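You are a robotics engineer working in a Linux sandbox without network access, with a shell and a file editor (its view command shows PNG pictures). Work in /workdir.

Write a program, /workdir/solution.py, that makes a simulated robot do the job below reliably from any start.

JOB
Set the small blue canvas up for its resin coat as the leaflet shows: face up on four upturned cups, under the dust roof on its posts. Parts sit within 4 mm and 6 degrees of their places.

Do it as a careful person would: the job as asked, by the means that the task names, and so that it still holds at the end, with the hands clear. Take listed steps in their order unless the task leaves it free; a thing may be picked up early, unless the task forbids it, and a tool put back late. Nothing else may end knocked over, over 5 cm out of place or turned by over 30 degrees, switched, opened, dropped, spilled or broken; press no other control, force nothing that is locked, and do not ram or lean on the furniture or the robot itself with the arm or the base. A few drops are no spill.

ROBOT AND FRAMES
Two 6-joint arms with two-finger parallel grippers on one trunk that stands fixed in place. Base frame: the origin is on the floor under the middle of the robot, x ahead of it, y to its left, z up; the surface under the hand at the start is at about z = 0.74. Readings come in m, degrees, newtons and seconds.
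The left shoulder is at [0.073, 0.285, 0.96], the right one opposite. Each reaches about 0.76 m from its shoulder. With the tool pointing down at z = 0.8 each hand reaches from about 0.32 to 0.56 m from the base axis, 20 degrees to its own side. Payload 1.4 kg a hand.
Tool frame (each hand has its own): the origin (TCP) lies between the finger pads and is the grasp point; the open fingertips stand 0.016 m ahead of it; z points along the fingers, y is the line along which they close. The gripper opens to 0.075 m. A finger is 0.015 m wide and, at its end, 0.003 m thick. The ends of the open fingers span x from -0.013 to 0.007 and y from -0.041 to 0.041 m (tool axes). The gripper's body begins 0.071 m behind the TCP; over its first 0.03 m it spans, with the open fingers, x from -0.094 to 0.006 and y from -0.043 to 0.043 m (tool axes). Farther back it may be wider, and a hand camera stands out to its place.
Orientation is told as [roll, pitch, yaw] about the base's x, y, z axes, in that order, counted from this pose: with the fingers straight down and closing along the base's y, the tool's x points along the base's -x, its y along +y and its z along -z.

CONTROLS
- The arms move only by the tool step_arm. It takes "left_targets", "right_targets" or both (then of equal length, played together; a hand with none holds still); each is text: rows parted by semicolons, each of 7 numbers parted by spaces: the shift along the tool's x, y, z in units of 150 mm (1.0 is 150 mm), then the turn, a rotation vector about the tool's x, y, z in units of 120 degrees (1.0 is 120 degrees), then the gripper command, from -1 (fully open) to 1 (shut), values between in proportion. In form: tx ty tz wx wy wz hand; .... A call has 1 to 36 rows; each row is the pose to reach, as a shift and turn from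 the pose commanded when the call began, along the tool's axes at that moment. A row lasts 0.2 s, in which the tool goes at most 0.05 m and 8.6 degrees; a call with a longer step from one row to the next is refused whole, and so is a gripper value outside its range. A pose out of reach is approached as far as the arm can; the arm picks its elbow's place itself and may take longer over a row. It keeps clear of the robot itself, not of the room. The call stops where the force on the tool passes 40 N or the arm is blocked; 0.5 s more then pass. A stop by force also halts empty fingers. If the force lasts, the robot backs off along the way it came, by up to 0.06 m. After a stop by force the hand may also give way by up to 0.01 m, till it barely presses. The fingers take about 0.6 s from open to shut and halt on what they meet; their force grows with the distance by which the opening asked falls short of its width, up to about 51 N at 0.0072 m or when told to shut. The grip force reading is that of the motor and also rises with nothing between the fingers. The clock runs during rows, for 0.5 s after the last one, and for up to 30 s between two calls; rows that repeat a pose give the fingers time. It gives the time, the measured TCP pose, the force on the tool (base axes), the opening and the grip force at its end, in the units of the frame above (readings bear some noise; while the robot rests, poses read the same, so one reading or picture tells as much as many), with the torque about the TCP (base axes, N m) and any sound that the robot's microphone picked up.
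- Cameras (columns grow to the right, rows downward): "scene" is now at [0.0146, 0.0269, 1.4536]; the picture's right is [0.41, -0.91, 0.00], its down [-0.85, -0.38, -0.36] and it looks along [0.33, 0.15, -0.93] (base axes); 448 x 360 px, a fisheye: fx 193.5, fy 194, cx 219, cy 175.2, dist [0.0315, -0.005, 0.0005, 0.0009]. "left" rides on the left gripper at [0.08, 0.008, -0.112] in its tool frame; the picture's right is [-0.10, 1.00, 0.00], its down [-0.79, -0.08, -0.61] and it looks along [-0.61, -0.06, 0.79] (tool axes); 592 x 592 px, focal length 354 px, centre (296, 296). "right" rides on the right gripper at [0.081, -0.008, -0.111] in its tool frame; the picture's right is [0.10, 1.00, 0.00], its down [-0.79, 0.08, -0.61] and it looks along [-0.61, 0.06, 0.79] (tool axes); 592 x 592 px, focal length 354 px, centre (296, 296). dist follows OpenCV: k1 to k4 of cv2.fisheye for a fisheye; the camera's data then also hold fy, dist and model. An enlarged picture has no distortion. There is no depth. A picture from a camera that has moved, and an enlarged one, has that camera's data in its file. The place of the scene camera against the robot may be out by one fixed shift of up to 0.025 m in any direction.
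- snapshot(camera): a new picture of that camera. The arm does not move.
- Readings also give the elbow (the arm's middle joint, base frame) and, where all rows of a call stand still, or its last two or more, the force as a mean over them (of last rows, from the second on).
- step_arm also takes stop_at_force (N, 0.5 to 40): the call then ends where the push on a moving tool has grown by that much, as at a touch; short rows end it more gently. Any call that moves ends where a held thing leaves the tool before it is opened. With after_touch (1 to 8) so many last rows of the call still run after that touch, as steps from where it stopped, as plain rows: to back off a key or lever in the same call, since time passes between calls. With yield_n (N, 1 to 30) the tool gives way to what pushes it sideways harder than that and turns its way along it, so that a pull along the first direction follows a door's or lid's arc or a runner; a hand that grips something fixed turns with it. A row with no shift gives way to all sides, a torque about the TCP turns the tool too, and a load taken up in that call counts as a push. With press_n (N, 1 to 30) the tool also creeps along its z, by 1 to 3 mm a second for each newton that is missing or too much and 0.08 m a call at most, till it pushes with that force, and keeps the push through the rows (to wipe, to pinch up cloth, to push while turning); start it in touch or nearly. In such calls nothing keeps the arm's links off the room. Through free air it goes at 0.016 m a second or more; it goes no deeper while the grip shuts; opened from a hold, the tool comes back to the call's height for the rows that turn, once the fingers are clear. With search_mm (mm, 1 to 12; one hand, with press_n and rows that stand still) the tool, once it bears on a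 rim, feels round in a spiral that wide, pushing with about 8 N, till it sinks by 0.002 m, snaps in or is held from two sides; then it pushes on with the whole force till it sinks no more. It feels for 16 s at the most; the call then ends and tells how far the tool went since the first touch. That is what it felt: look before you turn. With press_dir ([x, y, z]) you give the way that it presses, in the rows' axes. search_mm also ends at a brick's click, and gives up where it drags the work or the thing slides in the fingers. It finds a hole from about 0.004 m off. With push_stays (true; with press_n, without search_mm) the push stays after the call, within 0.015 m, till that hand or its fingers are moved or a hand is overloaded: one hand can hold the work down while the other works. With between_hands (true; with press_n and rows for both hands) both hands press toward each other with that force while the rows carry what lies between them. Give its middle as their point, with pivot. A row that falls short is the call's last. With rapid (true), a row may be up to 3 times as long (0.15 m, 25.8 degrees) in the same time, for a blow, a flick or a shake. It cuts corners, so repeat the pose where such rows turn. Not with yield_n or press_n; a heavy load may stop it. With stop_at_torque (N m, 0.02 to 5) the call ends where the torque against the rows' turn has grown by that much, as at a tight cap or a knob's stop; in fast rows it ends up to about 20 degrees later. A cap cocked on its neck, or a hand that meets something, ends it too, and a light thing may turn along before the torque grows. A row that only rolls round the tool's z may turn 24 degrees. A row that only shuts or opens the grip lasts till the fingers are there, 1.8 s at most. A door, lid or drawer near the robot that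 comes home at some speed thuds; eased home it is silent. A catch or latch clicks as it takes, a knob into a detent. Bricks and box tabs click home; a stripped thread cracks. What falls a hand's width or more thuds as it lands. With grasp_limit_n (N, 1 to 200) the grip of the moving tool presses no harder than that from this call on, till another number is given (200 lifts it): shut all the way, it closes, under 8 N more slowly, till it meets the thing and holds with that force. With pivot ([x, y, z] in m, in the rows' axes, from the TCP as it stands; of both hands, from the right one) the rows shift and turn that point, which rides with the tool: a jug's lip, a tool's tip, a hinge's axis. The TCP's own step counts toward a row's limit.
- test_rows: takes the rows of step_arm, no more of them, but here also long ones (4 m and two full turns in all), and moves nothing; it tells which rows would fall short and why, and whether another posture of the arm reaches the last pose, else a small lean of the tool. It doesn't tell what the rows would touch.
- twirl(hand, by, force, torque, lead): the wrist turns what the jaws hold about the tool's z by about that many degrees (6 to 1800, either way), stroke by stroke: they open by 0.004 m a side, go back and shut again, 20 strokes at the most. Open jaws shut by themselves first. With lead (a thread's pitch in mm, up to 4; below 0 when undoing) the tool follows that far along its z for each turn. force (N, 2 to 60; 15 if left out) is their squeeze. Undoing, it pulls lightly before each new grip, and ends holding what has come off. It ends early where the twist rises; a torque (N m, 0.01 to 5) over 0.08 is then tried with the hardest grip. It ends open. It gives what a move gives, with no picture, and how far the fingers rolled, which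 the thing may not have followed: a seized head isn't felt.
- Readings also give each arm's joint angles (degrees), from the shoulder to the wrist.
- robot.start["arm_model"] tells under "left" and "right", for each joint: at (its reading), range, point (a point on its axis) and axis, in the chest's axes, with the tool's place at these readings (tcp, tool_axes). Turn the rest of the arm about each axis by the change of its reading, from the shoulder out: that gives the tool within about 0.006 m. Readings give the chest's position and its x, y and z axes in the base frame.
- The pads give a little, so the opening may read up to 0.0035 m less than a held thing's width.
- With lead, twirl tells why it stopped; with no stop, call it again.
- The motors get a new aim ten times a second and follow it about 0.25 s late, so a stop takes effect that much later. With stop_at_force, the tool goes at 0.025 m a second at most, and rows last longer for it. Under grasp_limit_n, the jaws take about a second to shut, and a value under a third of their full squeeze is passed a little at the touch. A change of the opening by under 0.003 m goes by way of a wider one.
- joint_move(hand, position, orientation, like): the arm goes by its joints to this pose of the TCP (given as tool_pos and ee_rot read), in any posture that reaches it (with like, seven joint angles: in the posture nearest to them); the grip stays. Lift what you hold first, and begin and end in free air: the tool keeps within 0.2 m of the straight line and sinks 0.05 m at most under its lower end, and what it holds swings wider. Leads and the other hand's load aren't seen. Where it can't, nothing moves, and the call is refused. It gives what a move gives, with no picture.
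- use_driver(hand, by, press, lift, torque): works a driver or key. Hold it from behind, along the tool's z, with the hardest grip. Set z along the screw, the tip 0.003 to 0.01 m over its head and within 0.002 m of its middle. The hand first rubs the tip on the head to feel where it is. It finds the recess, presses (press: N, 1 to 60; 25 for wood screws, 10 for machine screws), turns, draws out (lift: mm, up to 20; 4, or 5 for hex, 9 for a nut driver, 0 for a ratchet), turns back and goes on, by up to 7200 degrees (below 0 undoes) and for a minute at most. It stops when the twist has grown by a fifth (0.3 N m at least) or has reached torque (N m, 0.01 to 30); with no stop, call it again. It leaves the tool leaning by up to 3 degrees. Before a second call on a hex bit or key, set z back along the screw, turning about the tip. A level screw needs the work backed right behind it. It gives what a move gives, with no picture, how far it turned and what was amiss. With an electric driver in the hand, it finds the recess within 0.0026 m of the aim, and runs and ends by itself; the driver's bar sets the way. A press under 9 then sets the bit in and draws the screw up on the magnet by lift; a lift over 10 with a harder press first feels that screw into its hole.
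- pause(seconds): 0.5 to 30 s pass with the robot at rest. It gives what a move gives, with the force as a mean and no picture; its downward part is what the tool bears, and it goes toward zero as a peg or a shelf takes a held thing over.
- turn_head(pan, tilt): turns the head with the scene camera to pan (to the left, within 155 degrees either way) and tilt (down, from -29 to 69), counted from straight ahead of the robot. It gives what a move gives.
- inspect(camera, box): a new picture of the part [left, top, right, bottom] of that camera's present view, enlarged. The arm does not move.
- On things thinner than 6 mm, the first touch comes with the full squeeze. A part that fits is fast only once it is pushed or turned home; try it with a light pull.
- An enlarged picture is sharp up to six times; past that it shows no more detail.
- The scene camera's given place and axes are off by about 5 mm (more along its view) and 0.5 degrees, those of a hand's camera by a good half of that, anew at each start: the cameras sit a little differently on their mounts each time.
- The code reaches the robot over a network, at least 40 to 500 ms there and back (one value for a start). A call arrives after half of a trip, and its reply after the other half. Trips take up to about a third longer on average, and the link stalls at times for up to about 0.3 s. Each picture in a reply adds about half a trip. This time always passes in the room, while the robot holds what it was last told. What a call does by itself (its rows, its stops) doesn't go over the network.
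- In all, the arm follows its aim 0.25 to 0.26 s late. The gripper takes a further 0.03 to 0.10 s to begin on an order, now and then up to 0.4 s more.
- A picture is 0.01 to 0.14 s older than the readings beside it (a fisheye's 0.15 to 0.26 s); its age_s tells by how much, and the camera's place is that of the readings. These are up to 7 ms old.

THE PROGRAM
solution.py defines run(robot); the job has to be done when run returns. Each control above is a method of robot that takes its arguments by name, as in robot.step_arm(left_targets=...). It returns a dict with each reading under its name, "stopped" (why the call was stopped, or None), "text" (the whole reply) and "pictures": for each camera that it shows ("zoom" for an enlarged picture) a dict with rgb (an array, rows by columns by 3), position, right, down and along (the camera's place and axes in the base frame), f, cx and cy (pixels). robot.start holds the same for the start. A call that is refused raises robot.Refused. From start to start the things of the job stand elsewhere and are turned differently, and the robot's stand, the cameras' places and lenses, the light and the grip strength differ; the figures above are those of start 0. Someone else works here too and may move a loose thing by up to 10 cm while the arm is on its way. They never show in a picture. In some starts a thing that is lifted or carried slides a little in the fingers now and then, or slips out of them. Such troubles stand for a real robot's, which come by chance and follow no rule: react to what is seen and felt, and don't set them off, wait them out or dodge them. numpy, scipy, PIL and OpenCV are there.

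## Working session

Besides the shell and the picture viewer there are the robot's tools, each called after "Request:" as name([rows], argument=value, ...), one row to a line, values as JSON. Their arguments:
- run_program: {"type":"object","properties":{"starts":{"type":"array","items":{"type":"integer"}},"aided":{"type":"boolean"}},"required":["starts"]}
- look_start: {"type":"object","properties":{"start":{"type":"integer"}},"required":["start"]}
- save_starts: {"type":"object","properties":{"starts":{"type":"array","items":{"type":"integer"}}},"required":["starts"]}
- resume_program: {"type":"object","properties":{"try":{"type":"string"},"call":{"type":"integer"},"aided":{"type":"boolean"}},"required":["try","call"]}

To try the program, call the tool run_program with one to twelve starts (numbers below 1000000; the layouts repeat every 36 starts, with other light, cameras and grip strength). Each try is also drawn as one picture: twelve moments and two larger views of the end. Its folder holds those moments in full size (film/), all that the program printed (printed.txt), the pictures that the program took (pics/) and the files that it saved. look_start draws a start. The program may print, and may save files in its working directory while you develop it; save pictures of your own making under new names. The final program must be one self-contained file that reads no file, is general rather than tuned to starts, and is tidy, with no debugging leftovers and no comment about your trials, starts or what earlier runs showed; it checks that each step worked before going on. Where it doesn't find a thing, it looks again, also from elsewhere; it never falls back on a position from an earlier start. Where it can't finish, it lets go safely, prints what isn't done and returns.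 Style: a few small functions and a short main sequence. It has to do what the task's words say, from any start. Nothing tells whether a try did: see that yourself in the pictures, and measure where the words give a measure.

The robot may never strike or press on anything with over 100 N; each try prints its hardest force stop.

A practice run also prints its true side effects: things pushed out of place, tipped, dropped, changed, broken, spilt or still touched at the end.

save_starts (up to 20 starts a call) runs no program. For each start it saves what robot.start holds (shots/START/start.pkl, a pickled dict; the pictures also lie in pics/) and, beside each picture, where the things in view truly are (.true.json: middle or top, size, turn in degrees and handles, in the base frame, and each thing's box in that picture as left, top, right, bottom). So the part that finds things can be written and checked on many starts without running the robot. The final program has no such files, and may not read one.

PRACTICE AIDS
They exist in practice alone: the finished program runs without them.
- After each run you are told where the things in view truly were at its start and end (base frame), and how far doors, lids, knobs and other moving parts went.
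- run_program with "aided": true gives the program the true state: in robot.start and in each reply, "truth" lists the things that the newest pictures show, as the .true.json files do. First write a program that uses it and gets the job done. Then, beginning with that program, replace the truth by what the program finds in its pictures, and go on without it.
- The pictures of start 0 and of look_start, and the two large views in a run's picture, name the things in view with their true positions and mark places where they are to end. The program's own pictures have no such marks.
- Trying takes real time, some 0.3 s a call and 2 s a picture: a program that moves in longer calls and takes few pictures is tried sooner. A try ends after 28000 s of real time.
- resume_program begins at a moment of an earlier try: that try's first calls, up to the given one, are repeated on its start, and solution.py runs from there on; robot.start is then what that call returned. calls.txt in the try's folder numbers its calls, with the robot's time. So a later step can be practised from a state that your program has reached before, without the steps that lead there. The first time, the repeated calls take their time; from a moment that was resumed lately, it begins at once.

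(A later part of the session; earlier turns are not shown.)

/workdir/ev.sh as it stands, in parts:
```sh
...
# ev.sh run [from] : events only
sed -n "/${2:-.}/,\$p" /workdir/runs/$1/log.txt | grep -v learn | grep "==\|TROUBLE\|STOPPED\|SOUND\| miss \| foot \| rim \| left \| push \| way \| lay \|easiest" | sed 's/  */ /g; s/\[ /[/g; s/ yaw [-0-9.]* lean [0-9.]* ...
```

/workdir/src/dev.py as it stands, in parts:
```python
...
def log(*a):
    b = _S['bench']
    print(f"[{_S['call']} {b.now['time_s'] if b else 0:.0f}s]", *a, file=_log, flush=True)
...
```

Request:
run_program(starts=[57,48,37,16,4,9], aided=true)

```text
start 57: the program ran to its end; ended at 227 s after 109 calls; force stops 0; side effects: none; picture: runs/036_start57/film.png
truly, at the start (base frame, m): drip tray middle [0.364, 0.026, 0.753], turned -87.0 degrees; riser cup middle [0.311, -0.266, 0.762], turned -4.0 degrees; riser cup middle [0.227, -0.21, 0.762], turned -132.0 degrees; riser cup middle [0.232, -0.375, 0.762], turned -19.0 degrees; riser cup middle [0.358, -0.185, 0.762], turned -78.0 degrees; small blue canvas middle [0.522, -0.208, 0.784], turned -81.0 degrees; roof post middle [0.366, -0.341, 0.804], turned -92.0 degrees; roof post middle [0.41, -0.343, 0.804], turned -92.0 degrees; roof post middle [0.454, -0.344, 0.804], turned -92.0 degrees; roof post middle [0.498, -0.346, 0.804], turned -92.0 degrees; dust roof middle [0.344, 0.31, 0.766], turned 87.0 degrees; post holder middle [0.432, -0.343, 0.753], turned -92.0 degrees; canvas block middle [0.522, -0.208, 0.757], turned -81.0 degrees; coating leaflet middle [0.6, 0.124, 0.873], turned -92.0 degrees; yellow t-shirt middle [0.393, -0.581, 0.766], its own corners (two of the hem, then the upper outer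 ends) [[0.411, -0.589, 0.741], [0.377, -0.531, 0.741], [0.355, -0.494, 0.745], [0.459, -0.654, 0.741]], the middle of its top edge [0.392, -0.466, 0.741], 24% lying open
truly, at the end (base frame, m): drip tray middle [0.366, 0.029, 0.753], turned -88.0 degrees; riser cup middle [0.227, -0.21, 0.762], turned -132.0 degrees; riser cup middle [0.232, -0.375, 0.762], turned -19.0 degrees; riser cup middle [0.358, -0.185, 0.762], turned -78.0 degrees; small blue canvas middle [0.522, -0.208, 0.784], turned -81.0 degrees; roof post middle [0.446, 0.137, 0.804], turned -71.0 degrees; roof post middle [0.41, -0.342, 0.804], turned -92.0 degrees; roof post middle [0.454, -0.344, 0.804], turned -92.0 degrees; roof post middle [0.498, -0.345, 0.804], turned -92.0 degrees; dust roof middle [0.344, 0.31, 0.766], turned 87.0 degrees; yellow t-shirt middle [0.393, -0.581, 0.766], its own corners (two of the hem, then the upper outer ends) [[0.411, -0.589, 0.741], [0.377, -0.531, 0.741], [0.355, -0.494, 0.745], [0.459, -0.654, 0.741]], the middle of its top edge [0.392, -0.466, 0.741], 24% lying open; red tape gun middle [0.395, 0.589, 0.769], turned 10.0 degrees; brown carton back bottom flap middle [0.273, 0.865, 0.751], turned to 0.0 degrees (shut 90.0, open 0.0); post holder middle [0.432, -0.343, 0.753], turned -92.0 degrees
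truly, parts that move: brown carton back bottom flap turns from 90 (shut) to 0 (open) degrees: 0 at the start, 0 to 0 on the way, 0 at the end; brown carton right bottom flap turns from 90 (shut) to 0 (open) degrees: -0 at the start, -0 to -0 on the way, -0 at the end; brown carton right wall turns from 90 (shut) to 0 (open) degrees: 2 at the start, 2 to 2 on the way, 2 at the end
Trouble: a post does not enter its socket
Trouble: a post does not enter its socket
['post', 'post', 'post', 'post', 'roof']

start 48: the program crashed; ended at 430 s after 213 calls; force stops 0; side effects: none; picture: runs/036_start48/film.png
truly, at the start (base frame, m): drip tray middle [0.409, -0.043, 0.753], turned -93.0 degrees; riser cup middle [0.241, -0.126, 0.762], turned 69.0 degrees; riser cup middle [0.238, -0.265, 0.762], turned 51.0 degrees; riser cup middle [0.262, -0.425, 0.762], turned -40.0 degrees; riser cup middle [0.33, -0.287, 0.762], turned -25.0 degrees; small blue canvas middle [0.459, -0.3, 0.784], turned -90.0 degrees; roof post middle [0.366, -0.443, 0.804], turned -86.0 degrees; roof post middle [0.41, -0.44, 0.804], turned -86.0 degrees; roof post middle [0.454, -0.437, 0.804], turned -86.0 degrees; roof post middle [0.497, -0.434, 0.804], turned -86.0 degrees; dust roof middle [0.394, 0.233, 0.766], turned 6.0 degrees; yellow t-shirt middle [0.393, -0.681, 0.766], its own corners (two of the hem, then the upper outer ends) [[0.411, -0.689, 0.741], [0.377, -0.631, 0.741], [0.355, -0.594, 0.745], [0.459, -0.754, 0.741]], the middle of its top edge [0.392, -0.566, 0.741], 24% lying open; post holder middle [0.432, -0.439, 0.753], turned -86.0 degrees; canvas block middle [0.459, -0.3, 0.757], turned -90.0 degrees; coating leaflet middle [0.644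, 0.004, 0.873], turned -89.0 degrees
truly, at the end (base frame, m): drip tray middle [0.408, -0.043, 0.753], turned -93.0 degrees; riser cup middle [0.222, -0.043, 0.762], turned 72.0 degrees; riser cup middle [0.238, -0.265, 0.762], turned 51.0 degrees; riser cup middle [0.262, -0.425, 0.762], turned -40.0 degrees; riser cup middle [0.33, -0.287, 0.762], turned -25.0 degrees; small blue canvas middle [0.459, -0.3, 0.784], turned -90.0 degrees; roof post middle [0.499, 0.057, 0.804], turned -53.0 degrees; roof post middle [0.329, 0.066, 0.804], turned -34.0 degrees; roof post middle [0.317, -0.143, 0.804], turned -42.0 degrees; dust roof middle [0.394, 0.233, 0.766], turned 6.0 degrees; brown carton back bottom flap middle [0.272, 0.765, 0.751], turned to 0.0 degrees (shut 90.0, open 0.0); yellow t-shirt middle [0.393, -0.681, 0.766], its own corners (two of the hem, then the upper outer ends) [[0.411, -0.689, 0.741], [0.377, -0.631, 0.741], [0.355, -0.594, 0.745], [0.459, -0.754, 0.741]], the middle of its top edge [0.392, -0.566, 0.741], 24% lying open; red tape gun middle [0.395, 0.489, 0.769], turned 10.0 degrees; post holder middle [0.43, -0.437, 0.753], turned -85.0 degrees; brown carton back wall middle [0.361, 0.765, 0.751], turned to 178.0 degrees (shut 90.0, open 0.0)
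truly, parts that move: brown carton back bottom flap turns from 90 (shut) to 0 (open) degrees: 0 at the start, 0 to 0 on the way, 0 at the end; brown carton back wall turns from 90 (shut) to 0 (open) degrees: 178 at the start, 178 to 178 on the way, 178 at the end; brown carton right bottom flap turns from 90 (shut) to 0 (open) degrees: -0 at the start, -0 to -0 on the way, -0 at the end; brown carton right wall turns from 90 (shut) to 0 (open) degrees: 2 at the start, 2 to 2 on the way, 2 at the end
Trouble: a post does not enter its socket
Trouble: a post does not enter its socket
Traceback (most recent call last):
  File "solution.py", line 1463, in run
    work(bench, moves)
    ~~~~^^^^^^^^^^^^^^
  File "solution.py", line 1328, in work
    if not attempt(move, bench, *left[0]):
           ~~~~~~~^^^^^^^^^^^^^^^^^^^^^^^
  File "solution.py", line 1337, in attempt
    action(*arguments)
    ~~~~~~^^^^^^^^^^^^
  File "solution.py", line 1441, in move
    return _move0(bench, part, *a)
  File "solution.py", line 1314, in move
    pick(bench, part)
    ~~~~^^^^^^^^^^^^^
  File "solution.py", line 997, in pick_from_above
    arm, grasp = easiest(bench, top_pinch, part)
                 ~~~~~~~^^^^^^^^^^^^^^^^^^^^^^^^
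  File "solution.py", line 923, in easiest
    arm.calibrate()
    ~~~~~~~~~~~~~^^
  File "solution.py", line 703, in calibrate
    q = choices[novelty.argmax()]
                ~~~~~~~~~~~~~~^^
ValueError: attempt to get argmax of an empty sequence

start 37: the program ran to its end; ended at 635 s after 271 calls; force stops 0; side effects: none; picture: runs/036_start37/film.png
truly, at the start (base frame, m): drip tray middle [0.519, -0.25, 0.753], turned 91.0 degrees; riser cup middle [0.356, -0.571, 0.762], turned 128.0 degrees; riser cup middle [0.339, -0.41, 0.762], turned 28.0 degrees; riser cup middle [0.352, -0.171, 0.762], turned -71.0 degrees; riser cup middle [0.428, -0.472, 0.762], turned 14.0 degrees; small blue canvas middle [0.578, -0.454, 0.784], turned -96.0 degrees; roof post middle [0.445, -0.592, 0.804], turned -87.0 degrees; roof post middle [0.489, -0.589, 0.804], turned -87.0 degrees; roof post middle [0.533, -0.587, 0.804], turned -87.0 degrees; roof post middle [0.577, -0.584, 0.804], turned -87.0 degrees; dust roof middle [0.46, 0.043, 0.766], turned -173.0 degrees; post holder middle [0.511, -0.588, 0.753], turned -87.0 degrees; yellow t-shirt middle [0.493, -0.831, 0.766], its own corners (two of the hem, then the upper outer ends) [[0.511, -0.839, 0.741], [0.477, -0.781, 0.741], [0.455, -0.744, 0.745], [0.559, -0.904, 0.741]], the middle of its top edge [0.492, -0.716, 0.741], 24% lying open
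truly, at the end (base frame, m): drip tray middle [0.521, -0.251, 0.753], turned 91.0 degrees; riser cup middle [0.356, -0.571, 0.762], turned 128.0 degrees; riser cup middle [0.352, -0.171, 0.762], turned -71.0 degrees; small blue canvas middle [0.578, -0.454, 0.784], turned -96.0 degrees; roof post middle [0.57, -0.581, 0.804], turned -87.0 degrees; dust roof middle [0.46, 0.043, 0.766], turned -173.0 degrees; brown carton back bottom flap middle [0.372, 0.615, 0.751], turned to 0.0 degrees (shut 90.0, open 0.0); brown carton front bottom flap middle [0.372, 0.765, 0.742], turned to 0.0 degrees (shut 90.0, open 0.0); brown carton back wall middle [0.461, 0.615, 0.751], turned to 178.0 degrees (shut 90.0, open 0.0); brown carton left bottom flap middle [0.376, 0.8, 0.748], turned to 0.0 degrees (shut 90.0, open 0.0)
truly, parts that move: brown carton back bottom flap turns from 90 (shut) to 0 (open) degrees: 0 at the start, 0 to 0 on the way, 0 at the end; brown carton front bottom flap turns from 90 (shut) to 0 (open) degrees: 0 at the start, 0 to 0 on the way, 0 at the end; brown carton back wall turns from 90 (shut) to 0 (open) degrees: 178 at the start, 178 to 178 on the way, 178 at the end; brown carton left bottom flap turns from 90 (shut) to 0 (open) degrees: 0 at the start, 0 to 0 on the way, 0 at the end; brown carton right bottom flap turns from 90 (shut) to 0 (open) degrees: -0 at the start, -0 to -0 on the way, -0 at the end; brown carton right wall turns from 90 (shut) to 0 (open) degrees: 2 at the start, 2 to 2 on the way, 2 at the end
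Trouble: a post does not enter its socket
Trouble: a post does not enter its socket
Trouble: a post does not enter its socket
Trouble: a post does not enter its socket
Trouble: a post does not enter its socket
Trouble: no arm gets at the post
Trouble: no arm gets at the post
Trouble: no arm gets at the post
['post', 'roof']

start 16: the program ran to its end; ended at 452 s after 194 calls; force stops 0; side effects: none; picture: runs/036_start16/film.png
truly, at the start (base frame, m): drip tray middle [0.492, -0.29, 0.753], turned -92.0 degrees; riser cup middle [0.329, -0.199, 0.762], turned 176.0 degrees; riser cup middle [0.363, -0.479, 0.762], turned 98.0 degrees; riser cup middle [0.36, -0.638, 0.762], turned -93.0 degrees; riser cup middle [0.332, -0.323, 0.762], turned 100.0 degrees; small blue canvas middle [0.526, -0.54, 0.784], turned -101.0 degrees; roof post middle [0.433, -0.681, 0.804], turned -86.0 degrees; roof post middle [0.476, -0.678, 0.804], turned -86.0 degrees; roof post middle [0.52, -0.675, 0.804], turned -86.0 degrees; roof post middle [0.564, -0.671, 0.804], turned -86.0 degrees; dust roof middle [0.464, -0.014, 0.766], turned 168.0 degrees; red tape gun middle [0.495, 0.239, 0.769], turned 10.0 degrees; canvas block middle [0.526, -0.54, 0.757], turned -101.0 degrees
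truly, at the end (base frame, m): drip tray middle [0.492, -0.289, 0.753], turned -92.0 degrees; riser cup middle [0.329, -0.199, 0.762], turned 176.0 degrees; riser cup middle [0.363, -0.479, 0.762], turned 98.0 degrees; riser cup middle [0.36, -0.638, 0.762], turned -93.0 degrees; riser cup middle [0.332, -0.323, 0.762], turned 100.0 degrees; small blue canvas middle [0.526, -0.54, 0.784], turned -101.0 degrees; roof post middle [0.524, -0.675, 0.804], turned -87.0 degrees; roof post middle [0.564, -0.67, 0.804], turned -88.0 degrees; dust roof middle [0.464, -0.014, 0.766], turned 168.0 degrees; brown carton back bottom flap middle [0.372, 0.515, 0.751], turned to 0.0 degrees (shut 90.0, open 0.0); brown carton front bottom flap middle [0.372, 0.665, 0.742], turned to 0.0 degrees (shut 90.0, open 0.0); brown carton left bottom flap middle [0.376, 0.7, 0.748], turned to 0.0 degrees (shut 90.0, open 0.0); brown carton back wall middle [0.461, 0.515, 0.751], turned to 178.0 degrees (shut 90.0, open 0.0)
truly, parts that move: brown carton back bottom flap turns from 90 (shut) to 0 (open) degrees: 0 at the start, 0 to 0 on the way, 0 at the end; brown carton front bottom flap turns from 90 (shut) to 0 (open) degrees: 0 at the start, 0 to 0 on the way, 0 at the end; brown carton left bottom flap turns from 90 (shut) to 0 (open) degrees: 0 at the start, 0 to 0 on the way, 0 at the end; brown carton back wall turns from 90 (shut) to 0 (open) degrees: 178 at the start, 178 to 178 on the way, 178 at the end; brown carton right bottom flap turns from 90 (shut) to 0 (open) degrees: -0 at the start, -0 to -0 on the way, -0 at the end; brown carton right wall turns from 90 (shut) to 0 (open) degrees: 2 at the start, 2 to 2 on the way, 2 at the end
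Trouble: a post does not enter its socket
Trouble: a post does not enter its socket
Trouble: a post does not enter its socket
Trouble: a post does not enter its socket
Trouble: no arm gets at the post
Trouble: the post is not where it was
Trouble: no arm gets at the post
['post', 'post', 'roof']

start 4: the program ran to its end; ended at 501 s after 225 calls; force stops 0; side effects: none; picture: runs/036_start4/film.png
truly, at the start (base frame, m): drip tray middle [0.406, 0.05, 0.753], turned -93.0 degrees; riser cup middle [0.237, -0.159, 0.762], turned 74.0 degrees; riser cup middle [0.276, -0.261, 0.762], turned -90.0 degrees; riser cup middle [0.268, -0.337, 0.762], turned 74.0 degrees; riser cup middle [0.654, -0.334, 0.762], turned -93.0 degrees; small blue canvas middle [0.427, -0.193, 0.784], turned -94.0 degrees; roof post middle [0.343, -0.317, 0.804], turned -89.0 degrees; roof post middle [0.387, -0.316, 0.804], turned -89.0 degrees; roof post middle [0.431, -0.315, 0.804], turned -89.0 degrees; roof post middle [0.475, -0.314, 0.804], turned -89.0 degrees; dust roof middle [0.375, 0.324, 0.766], turned -13.0 degrees; post holder middle [0.409, -0.316, 0.753], turned -89.0 degrees; coating leaflet middle [0.64, 0.082, 0.873], turned -87.0 degrees; yellow t-shirt middle [0.393, -0.581, 0.766], its own corners (two of the hem, then the upper outer ends) [[0.411, -0.589, 0.741], [0.377, -0.531, 0.741], [0.355, -0.494, 0.745], [0.459, -0.654, 0.741]], the middle of its top edge [0.392, -0.466, 0.741], 24% lying open
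truly, at the end (base frame, m): drip tray middle [0.406, 0.049, 0.753], turned -92.0 degrees; riser cup middle [0.237, -0.159, 0.762], turned 74.0 degrees; riser cup middle [0.276, -0.261, 0.762], turned -90.0 degrees; riser cup middle [0.268, -0.337, 0.762], turned 74.0 degrees; small blue canvas middle [0.427, -0.193, 0.784], turned -94.0 degrees; roof post middle [0.495, 0.151, 0.804], turned -31.0 degrees; roof post middle [0.326, 0.158, 0.804], turned -18.0 degrees; roof post middle [0.487, -0.059, 0.804], turned -56.0 degrees; roof post middle [0.317, -0.052, 0.804], turned -38.0 degrees; dust roof middle [0.408, 0.048, 0.87], turned -92.0 degrees; yellow t-shirt middle [0.393, -0.581, 0.766], its own corners (two of the hem, then the upper outer ends) [[0.411, -0.589, 0.741], [0.377, -0.531, 0.741], [0.355, -0.494, 0.745], [0.459, -0.654, 0.741]], the middle of its top edge [0.392, -0.466, 0.741], 24% lying open; red tape gun middle [0.395, 0.589, 0.769], turned 10.0 degrees; brown carton back bottom flap middle [0.273, 0.865, 0.751], turned to 0.0 degrees (shut 90.0, open 0.0); post holder middle [0.407, -0.313, 0.753], turned -90.0 degrees
truly, parts that move: brown carton back bottom flap turns from 90 (shut) to 0 (open) degrees: 0 at the start, 0 to 0 on the way, 0 at the end; brown carton right wall turns from 90 (shut) to 0 (open) degrees: 2 at the start, 2 to 2 on the way, 2 at the end; brown carton right bottom flap turns from 90 (shut) to 0 (open) degrees: -0 at the start, -0 to -0 on the way, -0 at the end
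Trouble: a post does not enter its socket
[]

start 9: the program ran to its end; ended at 155 s after 63 calls; force stops 0; side effects: coat post is still touched; picture: runs/036_start9/film.png
truly, at the start (base frame, m): drip tray middle [0.416, 0.063, 0.753], turned -88.0 degrees; riser cup middle [0.276, -0.121, 0.762], turned 163.0 degrees; riser cup middle [0.35, -0.241, 0.762], turned 80.0 degrees; riser cup middle [0.324, -0.33, 0.762], turned 13.0 degrees; riser cup middle [0.351, -0.155, 0.762], turned 178.0 degrees; small blue canvas middle [0.492, -0.204, 0.784], turned -88.0 degrees; roof post middle [0.442, -0.34, 0.804], turned -85.0 degrees; roof post middle [0.485, -0.336, 0.804], turned -85.0 degrees; roof post middle [0.529, -0.332, 0.804], turned -85.0 degrees; roof post middle [0.573, -0.328, 0.804], turned -85.0 degrees; dust roof middle [0.436, 0.33, 0.766], turned -90.0 degrees; yellow t-shirt middle [0.443, -0.581, 0.766], its own corners (two of the hem, then the upper outer ends) [[0.461, -0.589, 0.741], [0.427, -0.531, 0.741], [0.405, -0.494, 0.745], [0.509, -0.654, 0.741]], the middle of its top edge [0.442, -0.466, 0.741], 24% lying open; coating leaflet middle [0.661, 0.128, 0.873], turned -92.0 degrees; canvas block middle [0.492, -0.204, 0.757], turned -88.0 degrees; post holder middle [0.507, -0.334, 0.753], turned -85.0 degrees
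truly, at the end (base frame, m): drip tray middle [0.416, 0.063, 0.753], turned -88.0 degrees; riser cup middle [0.276, -0.121, 0.762], turned 163.0 degrees; riser cup middle [0.324, -0.33, 0.762], turned 13.0 degrees; riser cup middle [0.351, -0.155, 0.762], turned 178.0 degrees; small blue canvas middle [0.492, -0.204, 0.784], turned -88.0 degrees; roof post middle [0.117, -0.529, 0.975], turned -155.0 degrees; roof post middle [0.486, -0.335, 0.804], turned -85.0 degrees; roof post middle [0.53, -0.331, 0.804], turned -85.0 degrees; roof post middle [0.574, -0.328, 0.804], turned -85.0 degrees; dust roof middle [0.436, 0.33, 0.766], turned -90.0 degrees; yellow t-shirt middle [0.443, -0.581, 0.766], its own corners (two of the hem, then the upper outer ends) [[0.461, -0.589, 0.741], [0.427, -0.531, 0.741], [0.405, -0.494, 0.745], [0.509, -0.654, 0.741]], the middle of its top edge [0.442, -0.466, 0.741], 24% lying open; red tape gun middle [0.445, 0.589, 0.769], turned 10.0 degrees
truly, parts that move: brown carton right bottom flap turns from 90 (shut) to 0 (open) degrees: -0 at the start, -0 to -0 on the way, -0 at the end
Trouble: the tray is not where it was
Trouble: the tray is not where it was
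Trouble: the tray is not where it was
['post', 'post', 'post', 'post', 'roof']
```

```bash
cd /workdir && cat > sum.py <<'EOF'
"""sum.py PREFIX: one line per move"""
import sys,glob,re
for run in sorted(glob.glob(f'/workdir/runs/{sys.argv[1]}*')):
    print('##',run.split('/')[-1]); cur=None; L=[]
    for l in open(run+'/log.txt'):
        m=re.match(r'\[(\d+) \d+s\]\s+(.*)',l)
        if not m: continue
        c,t=m[1],' '.join(m[2].split()).replace('[ ','[')
        if t.startswith('=='): L.append([f"{c} {t.split()[1]}"]); n=0
        elif not L: 
            if 'TROUBLE' in t: print(c,t)
        elif t.startswith('easiest'): L[-1].append(t.split()[1][0]+t.split()[2])
        elif t.startswith('miss'):
            n+=1
            if L[-1][-1].startswith('m#'): L[-1].pop()
            L[-1].append(f"m#{n}")
        elif t.startswith('foot'): L[-1].append('f'+re.sub(r'(-?\d+\.\d*)',lambda m:str(round(float(m[1]))),t[5:]))
        elif t.startswith(('way','lay ','left')): L[-1].append(t)
        elif t.startswith(('TROUBLE','STOPPED','SOUND')): L[-1].append(f'@{c} '+t[:110])
    print(' | '.join(' '.join(x) for x in L))
EOF
python3 sum.py 036
```

```text
## 036_start16
23 post r2.5 m#1 f[6 -1 1 ] @50 TROUBLE a post does not enter its socket | 52 post m#2 f[8 -1 1] @65 TROUBLE a post does not enter its socket | 74 post m#1 f[-1 0 -9] f[0 0 -20] | 97 post r3.1 m#1 f[6 -2 1] @114 TROUBLE a post does not enter its socket | 116 post m#1 f[6 -2 1 ] @126 TROUBLE a post does not enter its socket | 141 post m#1 f[-1 0 -7] f[1 0 -22] | 164 post r118.8 @164 TROUBLE no arm gets at the post | 172 post r34.9 @174 TROUBLE the post is not where it was | 186 post r131.2 @186 TROUBLE no arm gets at the post
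## 036_start37
23 post r3.3 m#5 f[8 -1 1] @62 TROUBLE a post does not enter its socket | 64 post m#3 f[7 -1 1] @80 TROUBLE a post does not enter its socket | 91 post m#2 f[-1 -1 -4] f[0 0 -21] | 119 post r3.0 m#1 f[5 -5 0] @136 TROUBLE a post does not enter its socket | 138 post m#2 f[6 -2 1] @151 TROUBLE a post does not enter its socket | 168 post m#1 f[0 0 -6] f[1 0 -22] | 191 post r2.9 m#1 f[5 2 0 ] @208 TROUBLE a post does not enter its socket | 210 post m#1 f[0 0 -7] f[1 0 -22] | 235 post r136.7 @235 TROUBLE no arm gets at the post | 247 post r136.9 @247 TROUBLE no arm gets at the post | 259 post r136.8 @259 TROUBLE no arm gets at the post
## 036_start4
23 post l6.2 m#2 f[0 -1 -8] f[1 -1 -21] | 76 post r2.5 m#2 f[5 5 0] @96 TROUBLE a post does not enter its socket | 98 post m#3 f[0 0 -6] f[0 1 -22 ] | 127 post r2.0 m#3 f[0 0 -7 ] f[0 0 -21] | 163 post r1.6 m#1 f[0 0 -8 ] f[0 0 -21] | 193 roof l1.2 m#3
## 036_start48
23 post r3.6 m#2 f[4 1 1] @53 TROUBLE a post does not enter its socket | 55 post m#3 f[6 4 1] @71 TROUBLE a post does not enter its socket | 80 post m#1 f[-1 0 -7] f[0 0 -21] | 103 post r1.8 m#1 f[0 0 -13] f[0 0 -20 ] | 133 post r1.8 m#2 f[0 0 -7] f[0 0 -21] | 166 post r1.8 m#4 f[0 0 -8] f[0 0 -22] | 213 roof
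## 036_start57
23 post r4.2 m#6 f[6 5 0] @65 TROUBLE a post does not enter its socket | 67 post m#1 f[4 3 0 ] @77 TROUBLE a post does not enter its socket | 86 post m#1 f[-1 -1 -6] f[-1 0 -21]
## 036_start9
23 post r7.7 @43 TROUBLE the tray is not where it was | 45 post @48 TROUBLE the tray is not where it was | 57 post @60 TROUBLE the tray is not where it was
```

```bash
cd /workdir && wc -l src/*.py && cat src/70_handle.py
```

```text
   70 src/10_geom.py
  153 src/20_vision.py
  185 src/30_shapes.py
   65 src/40_kin.py
  239 src/50_arm.py
  193 src/60_bench.py
  348 src/70_handle.py
  109 src/80_job.py
   30 src/base0.py
   47 src/dbg.py
   94 src/dev.py
   19 src/kin0.py
   16 src/mot0.py
   20 src/t_all.py
   22 src/t_cal.py
   16 src/t_cup.py
   20 src/t_dith.py
   11 src/t_post.py
   17 src/x1.py
   19 src/x2.py
 1693 total


# ---------------------------------------------------------------- picking up

# name: heights of the pinch, opening on the way, grip force, width when held, lift that frees it
GRIPS = {"cup": ([.033], .07, 10, .044, .025), "post": ([.075, .087, .099], .036, 60, .012, .045),
         "roof": ([.042], .06, 60, .028, .03), "canvas": ([], FULL_OPEN, 20, CANVAS_THICK, .045)}
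OUTSIDE = shift(z=-.034)  # from a finger under the canvas to one clear of it
SHORT = .009  # laid this far short of its place, the canvas's far edge comes down on the cups' flat tops
TOO_HARD = 60  # a strain at which a hand would meet a joint's limit or another part


def easiest(bench, way, part):
    """The arm that does something with the least strain, calibrated, and how it does it."""
    strain, arm, *how = min(((strain, arm, *how) for arm in bench.arms.values() for strain, *how in [way(arm, part)]),
                            key=lambda option: option[0])
    if not arm.calibrated:
        arm.calibrate()
        return easiest(bench, way, part)
    log('   easiest', arm.side, round(strain, 1))
    if strain > TOO_HARD:
        raise Trouble(f"no arm gets at the {part.name}")
    return arm, *how


TILTS, AROUND = np.r_[-10:85:5, 90:350:10], np.arange(-180, 180, 6)


def pinches(part):
    """Tool poses on a round part, by kind (height and tilt) and by side, and how unhandy each kind is."""
    heights, tilts = np.array(list(itertools.product(GRIPS[part.name][0], TILTS if lean(part.at) > 20 else TILTS[:16]))).T
    grasps = np.array([shift(z=height) @ turn("z", AROUND) @ turn("y", -tilt) @ DOWN @ inv(PINCH)
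                       for height, tilt in zip(heights, tilts)])
    return grasps, np.minimum(wrap(tilts) ** 2 / 900, 4) + 20 * heights


def reaching(arm, part, at, grasps):
    """The strain of holding a part by each grasp, at that pose and lifted from it, with its foot in sight."""
    _, opening, _, _, lift = GRIPS[part.name]
    sight = np.linspace(apply(at, [0, 0, .02]), (at @ grasps @ arm.mount)[..., :3, 3], 24)[2:12]
    hidden = np.clip(1.5 - distance(sight, arm.obstacles(part, *arm.bench.all("tray"), *arm.bench.all("holder"))
                                    ).min(0) / .006, 0, 1)
    return arm.strain(np.array([at @ grasps, shift(z=lift) @ at @ grasps]), opening, part).max(0) + 5 * hidden


def top_pinch(arm, part):
    """The easiest pinch by which a part can be taken and stood in its place: its strain and the tool's pose on it."""
    grasps, unhandy = pinches(part)
    here, there = (reaching(arm, part, at, grasps) for at in (part.at, arm.bench.goal(part)))
    strain = here + (there.min(1) + unhandy)[:, None]
    return strain.min(), grasps[np.unravel_index(strain.argmin(), strain.shape)]


def half_way(arm, part):
    """For a fallen part, the easiest way to lay it so that it can be stood up: strain, grasp, the tool's last pose."""
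    grasps, _ = pinches(part)
    here, there = (reaching(arm, part, at, grasps) for at in (part.at, arm.bench.goal(part)))
    options = []
    for spot, heading in itertools.product((part.home, part.corners().mean(0)), range(0, 360, 15)):
        rest = shift(*spot[:2], TABLE + .002) @ turn("z", heading) @ FALLEN[part.name][0]
        level = grasps[:, AROUND % 180 == 0]
        laid = reaching(arm, part, rest, level)
        first, second = (strain.min(1) + laid.min(1) for strain in (here, there))
        kind = first.argmin()
        options.append(((first.min() + second.min()) / 2, grasps[kind, here[kind].argmin()],
                        rest @ level[kind, laid[kind].argmin()]))
    return min(options, key=lambda option: option[0])


def take(arm, part, hold):
    """Shuts the fingers on a part and lifts it free."""
    _, _, force, width, lift = GRIPS[part.name]
    part.touched = arm.bench.the("tray").touched = True
    arm.grip(0, force, 8)
    if abs(arm.width() - width) > .006:
        raise Trouble(f"the fingers missed the {part.name}")
    arm.held, arm.source, arm.taken, arm.hold = part, arm.tool(), hold, hold
    arm.step((0, 0, lift), settle=2)


def pinch(arm, part, grasp):
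    """Comes down on a part, looking twice on the way, and takes it."""
    arm.travel(part.at @ grasp @ shift(z=-.07), GRIPS[part.name][1])
    arm.register(part, .006)
    arm.glide(part.at @ grasp @ shift(z=-.03), settle=8)
    arm.register(part, .002)
    arm.glide(part.at @ grasp)
    take(arm, part, inv(arm.tool()) @ part.at)


def pick_from_above(bench, part):
    arm, grasp = easiest(bench, top_pinch, part)
    pinch(arm, part, grasp)


def tipping(at, pitch):
    """Openings, and the canvas's poses as if held, as a pitched hand shuts on its edge and so tips it up."""
    def hinge(x, degrees):
        return shift(x) @ turn("y", degrees) @ shift(-x)
    pivot = .05 if at[2, 3] < TABLE + .04 else CANVAS_HALF  # the block's far edge, or its own on the cups
    rows = np.arange(20)
    tipped = np.interp(rows, [0, 12, 19], [-3.7, min(pitch, 8), pitch])
    askew = np.radians(pitch - tipped)
    snug = (CANVAS_THICK + .02 * np.sin(askew)) / np.cos(askew) - .005
    openings = snug + (FULL_OPEN - snug) * np.maximum(1 - rows / 12, 0)
    raised = np.array([shift(z=max(opening - CANVAS_THICK, 0) / 2) for opening in openings])
    return openings, at @ hinge(pivot, tipped) @ hinge(-CANVAS_HALF, pitch - tipped) @ raised


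def edge_ways(arm, at, grasps, short=0):
    """For each pinch on the canvas lying there, or that far short of it: its strain, the best side and pitch."""
    ways = [(at @ turn("z", side) @ shift(-short), pitch) for side in range(0, 360, 90) for pitch in range(6, 30, 2)]
    strain, canvas = [], arm.bench.the("canvas")
    for way in ways:
        under, shut = tipping(*way)[1][[0, -1], None] @ grasps
        tools = np.array([under @ OUTSIDE, under, shut])
        strain.append(arm.strain(tools, FULL_OPEN, canvas, .5).max(0) + (way[1] / 13) ** 3)
    return np.min(strain, 0), [ways[i] for i in np.argmin(strain, 0)]


def edge_pinch(arm, canvas):
    """The easiest pinch on the canvas's edge: its strain, the tool's pose on the canvas, the side and pitch."""
    slants, rolls = np.array(list(itertools.product(range(-40, 41, 5), (90, -90)))).T
    grasps = (shift(.012 - CANVAS_HALF, 0, CANVAS_THICK / 2) @ turn("z", slants) @ turn("y", 90)
              @ turn("z", rolls) @ inv(PINCH))
    here, ways = edge_ways(arm, canvas.at, grasps)
    strain = here + edge_ways(arm, arm.bench.goal(canvas), grasps, SHORT)[0] + (slants / 25) ** 2
    return strain.min(), grasps[strain.argmin()], ways[strain.argmin()]


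def pick_by_edge(bench, canvas):
    """Slips a finger under the canvas and pinches its edge, with the hand as flat as the arm allows."""
    arm, grasp, way = easiest(bench, edge_pinch, canvas)
    openings, poses = tipping(*way)
    tools = poses @ grasp
    log('   way', round(yaw(way[0])), way[1], 'slant', round(np.degrees(np.arctan2(grasp[1, 2], grasp[0, 2]))))
    arm.travel(shift(z=.025) @ tools[0] @ OUTSIDE, FULL_OPEN)
    fit = bench.refit(canvas)
    if not fit.hidden and (fit.share < .5 or apart(fit.at, canvas.at) > .003):
        raise Trouble("the canvas is not where it was")
    arm.glide(tools[0] @ OUTSIDE, settle=12)
    lead = arm.lead()
    arm.glide(lead @ tools[0], .005, 10)
    canvas.touched = True
    arm.glide(lead @ tools, settle=4, opening=openings)
    take(arm, canvas, inv(grasp))


# ---------------------------------------------------------------- putting in place

SLIDE = np.array([.002, .001, .003, 1, 2.5, 1])  # how a held part may lie off, in the tool's axes
SKEW = np.array([.005, 0, .005, .7, 4, .7])  # the same for the canvas, as the head sees it
PROBES = [0, 0, -.0015, .0015]  # on further tries, shifts along the line of sight, the least sure way


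def fit_held(arm, view, hold, spread):
    at = arm.tool() @ hold
    return Fit(view, arm.held.unhidden(at, arm.bench.parts), at, about(inv(hold) @ PINCH, spread))


def find_held(arm, view, spread):
    """Fits the held part as it lay in the fingers or, if that fits better, slid and swung about the pinch."""
    best = fit_held(arm, view, arm.taken, spread)
    if best.share < .8:
        swung = PINCH @ turn("y", np.arange(-60, 61, 15)) @ inv(PINCH) @ arm.taken
        other = max((fit_held(arm, view, hold, spread * [3, 1, 3, 1, 3, 1]) for hold in swung), key=Fit.merit)
        if other.merit() > max(best.merit() + .1, .5):
            best, arm.taken = other, inv(arm.tool()) @ other.at
    if best.share < .45:
        raise Trouble(f"the {arm.held.name} is not to be seen in the fingers")
    return best


def from_head(arm):
    """The head's view of the held part and its place, set right by the tray."""
    bench, tray = arm.bench, arm.bench.the("tray")
    view = bench.look(np.vstack([arm.held.corners(), apply(bench.goal(arm.held), np.c_[CORNERS * .03, [0] * 4])]))
    seen = bench.fit(view, tray, tray.at, NEARBY)
    if seen.share > .45:
        view.at = tray.at @ inv(seen.at) @ view.at
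    elif not seen.hidden:
        raise Trouble("the tray is not where it was")
    return view


def feel(arm):
    """Looks how the held part lies in the fingers and over the tray."""
    part, bench, tray = arm.held, arm.bench, arm.bench.the("tray")
    view, doubt = arm.register(tray, needed=part.name == "post")
    fit = find_held(arm, from_head(arm), SKEW) if part.name == "canvas" else find_held(arm, view, SLIDE)
    part.at, shape = fit.at, part.unhidden(fit.at, bench.parts)
    if part.name == "post":  # its width, enlarged, tells how far off its foot is
        mouth = apply(bench.goal(part), np.c_[CORNERS * .012, [SOCKET_TOP - FLOOR] * 4])
        hold = inv(arm.tool()) @ fit.at
        close, _ = arm.register(tray, .001, .1, False, np.vstack([mouth, apply(fit.at, [0, 0, .055])]))
        view.at, fit = close.at, fit_held(arm, close, hold, SLIDE)
        fit = Fit(view, shape, fit.at, fit.spread)
    elif part.name == "cup":
        fit = Fit(from_head(arm), shape, fit.at, np.c_[fit.spread, about(inv(fit.at) @ tray.at, 1) @ doubt])
    elif part.name == "roof":
        fit = bench.fit(from_head(arm), part, fit.at, [.005, .005, 0, .7, .7, 4])
    part.at = fit.at if fit.share > .45 else part.at
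    arm.hold = inv(arm.tool()) @ part.at


def hover(arm, target):
    arm.travel(shift(z=.025) @ target @ inv(arm.hold))
    arm.step((0, 0, 0), settle=10)
    feel(arm)


def bring(arm, part, height):
    """Carries a part over its place, turned the way that is easiest as it lies in the fingers."""
    turns = turn("z", np.arange(0, 360, part.period or 6))
    strain = reaching(arm, part, arm.bench.goal(part), turns @ inv(arm.hold))
    part.place = part.place @ turns[strain.argmin()]
    hover(arm, shift(z=height) @ arm.bench.goal(part))


def align(arm, target, tolerance):
    """Brings the held part to the target by sight; returns what is left of its offset."""
    part = arm.held
    for gains in [(1, 1)] + [(.8, .5)] * 6:
        way = to_vector(inv(part.at) @ target)
        if norm(way[3:]) > 10 or norm(way[:2]) > .025:
            raise Trouble(f"the {part.name} has slid in the fingers")
        arm.glide(part.at @ from_vector(way * np.repeat(gains, 3)) @ inv(part.at) @ arm.aimed(), .004, 16)
        feel(arm)
        miss = (part.at - target)[:3, 3]
        log('   miss', miss * 1000, to_vector(inv(part.at) @ target)[3:])
        if norm(miss[:2]) < tolerance and abs(miss[2]) < .004 and norm(to_vector(inv(part.at) @ target)[3:]) < 3:
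            break
    if norm(miss[:2]) > 3 * tolerance:
        raise Trouble(f"the {part.name} does not come over its place")
    return miss


def withdraw(arm, way):
    """Shifts the tool that way, as far as the arm reaches."""
    poses = line(arm.aimed(), shift(*way) @ arm.aimed(), 10)
    poses = poses[np.minimum.accumulate(arm.slack(arm.solve(poses))) > -3]
    if len(poses):
        arm.glide(poses, settle=2)


def release(arm, opening):
    arm.held = None
    arm.grip(opening)
    withdraw(arm, -.05 * arm.tool()[:3, 2])


def put_down(arm, tool):
    """Lowers the held part until the tool has that pose, and lets go."""
    arm.travel(shift(z=.05) @ tool)
    arm.glide(tool, .004)
    release(arm, GRIPS[arm.held.name][1])


def turn_round(bench, part):
    arm, grasp, tool = easiest(bench, half_way, part)
    pinch(arm, part, grasp)
    put_down(arm, tool)


def set_down(arm, part):
    """Sets a cup on its pad or, in two stages because of its skirt, the roof on the posts."""
    heights, drop = ([SKIRT + .012, .009], .002) if part.name == "roof" else ([.012], 0)
    bring(arm, part, heights[0])
    for height in heights:
        miss = align(arm, shift(z=height) @ arm.bench.goal(part), .002)
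    arm.step((0, 0, drop - heights[-1]) - .7 * miss, .002, 8)
    log('sunk to', brief(part.at))
    release(arm, GRIPS[part.name][1])


def plant(arm, post):
    """Lowers a post into its socket, first a little, to see that it has not met the rim."""
    bring(arm, post, SOCKET_TOP - FLOOR + .007)
    mouth = shift(z=SOCKET_TOP - FLOOR) @ arm.bench.goal(post)

    def lowered(depth, pace):
        arm.step((0, 0, mouth[2, 3] - depth - post.at[2, 3]), pace, 8)
        arm.register(arm.bench.the("tray"), .002, needed=False)
        post.at = arm.tool() @ arm.hold
        log('   foot', (post.at - mouth)[:3, 3] * 1000)
        return mouth[2, 3] - post.at[2, 3] > .45 * depth and apart(post.at, mouth) < .008

    miss = align(arm, shift(z=.007) @ mouth, .0012)
    probe = PROBES[(post.tries - 1) % len(PROBES)] * np.cross(arm.tool()[:3, 1], (0, 0, 1))
    arm.step(probe - .6 * miss * [1, 1, 0], settle=0)
    if not (lowered(.008, .001) and lowered(SOCKET_TOP - FLOOR, .002)):
        raise Trouble("a post does not enter its socket")
    release(arm, GRIPS["post"][1])


def lay(arm, canvas):
    """Rests the canvas's far edge on the cups, a little short of its place, and lets the near edge down."""
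    way = edge_ways(arm, arm.bench.goal(canvas), inv(arm.hold)[None], SHORT)[1][0]
    log('   lay', round(yaw(way[0])), way[1])
    openings, poses = tipping(*way)
    hover(arm, shift(z=.012) @ poses[-1])
    align(arm, shift(z=.012) @ poses[-1], .002)
    tools, lead = poses[::-1] @ inv(arm.hold), arm.lead()
    arm.glide(lead @ tools[0], .002, 6)
    arm.held = None
    arm.glide(line(lead, pose(), len(tools)) @ tools, settle=10, opening=openings[::-1])
    arm.glide(arm.aimed() @ OUTSIDE, .004, 4)


def edge_push(arm, canvas):
    """The easiest push of both fingertips on the edge that is farthest out: its strain, last pose and direction."""
    goal = arm.bench.goal(canvas)
    side = min(goal @ turn("z", np.arange(0, 360, 90)), key=lambda at: (inv(at) @ canvas.at)[0, 3])
    way = max(-apply(inv(side), canvas.corners())[:, 0].min() - CANVAS_HALF, 0) + .008
    finger = np.vstack([np.linspace(FINGER[i], FINGER[i + 1], 20) for i in (0, 3, 4)]) * [1, 0, 1]
    tilts, rolls = np.array([(tilt, 0) for tilt in range(30, 75, 5)] + [(tilt, 180) for tilt in range(-30, 60, 5)]).T
    ends = side @ turn("y", -tilts) @ DOWN @ turn("z", rolls)
    x, _, z = np.moveaxis(apply(inv(side) @ ends, finger), -1, 0)
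    z -= z.min(1, keepdims=True)
    front = np.where(z < .012, x, -1)
    tips = apply(inv(side) @ ends, finger)[..., 2].min(1)
    ends[:, :3, 3] = apply(side, np.c_[-CANVAS_HALF - front.max(1), 0 * tips, .006 - tips])
    overhang = np.maximum(np.where(rolls, 5, 45) - tilts, 0)
    strain = (arm.strain(np.array([ends, shift(*-way * side[:3, 0]) @ ends]), FULL_OPEN, canvas, .7).max(0)
              + (overhang / 20) ** 2)
    return strain.min(), ends[strain.argmin()], side[:3, 0], way


def nudge(bench, canvas):
    """Slides the canvas on the cups, watched from the head, until it is square and in place that way."""
    arm, end, along, way = easiest(bench, edge_push, canvas)
    start = shift(*-way * along) @ end
    log('   push', along, round(way * 1000), 'tool z', end[:3, 2], 'x', end[:3, 0])
    arm.travel(shift(z=.035) @ start, FULL_OPEN)
    arm.register(bench.the("tray"), needed=False)
    canvas.touched = bench.the("tray").touched = True
    arm.glide(start, .005, 8)
    way -= .005
    for _ in range(6):
        arm.step(way * along, .0015, 10)
        fit = bench.refit(canvas, shift(*along * ((bench.goal(canvas) - canvas.at)[:3, 3] @ along)) @ canvas.at)
        way = (bench.goal(canvas) - fit.at)[:3, 3] @ along - .0005
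        log('   left', round(way * 1000 + .5, 1))
        if fit.share < .5 or way < .0007:
            break
    canvas.at = fit.at
    arm.step(-.008 * along, settle=0)
    withdraw(arm, (0, 0, .03))
```

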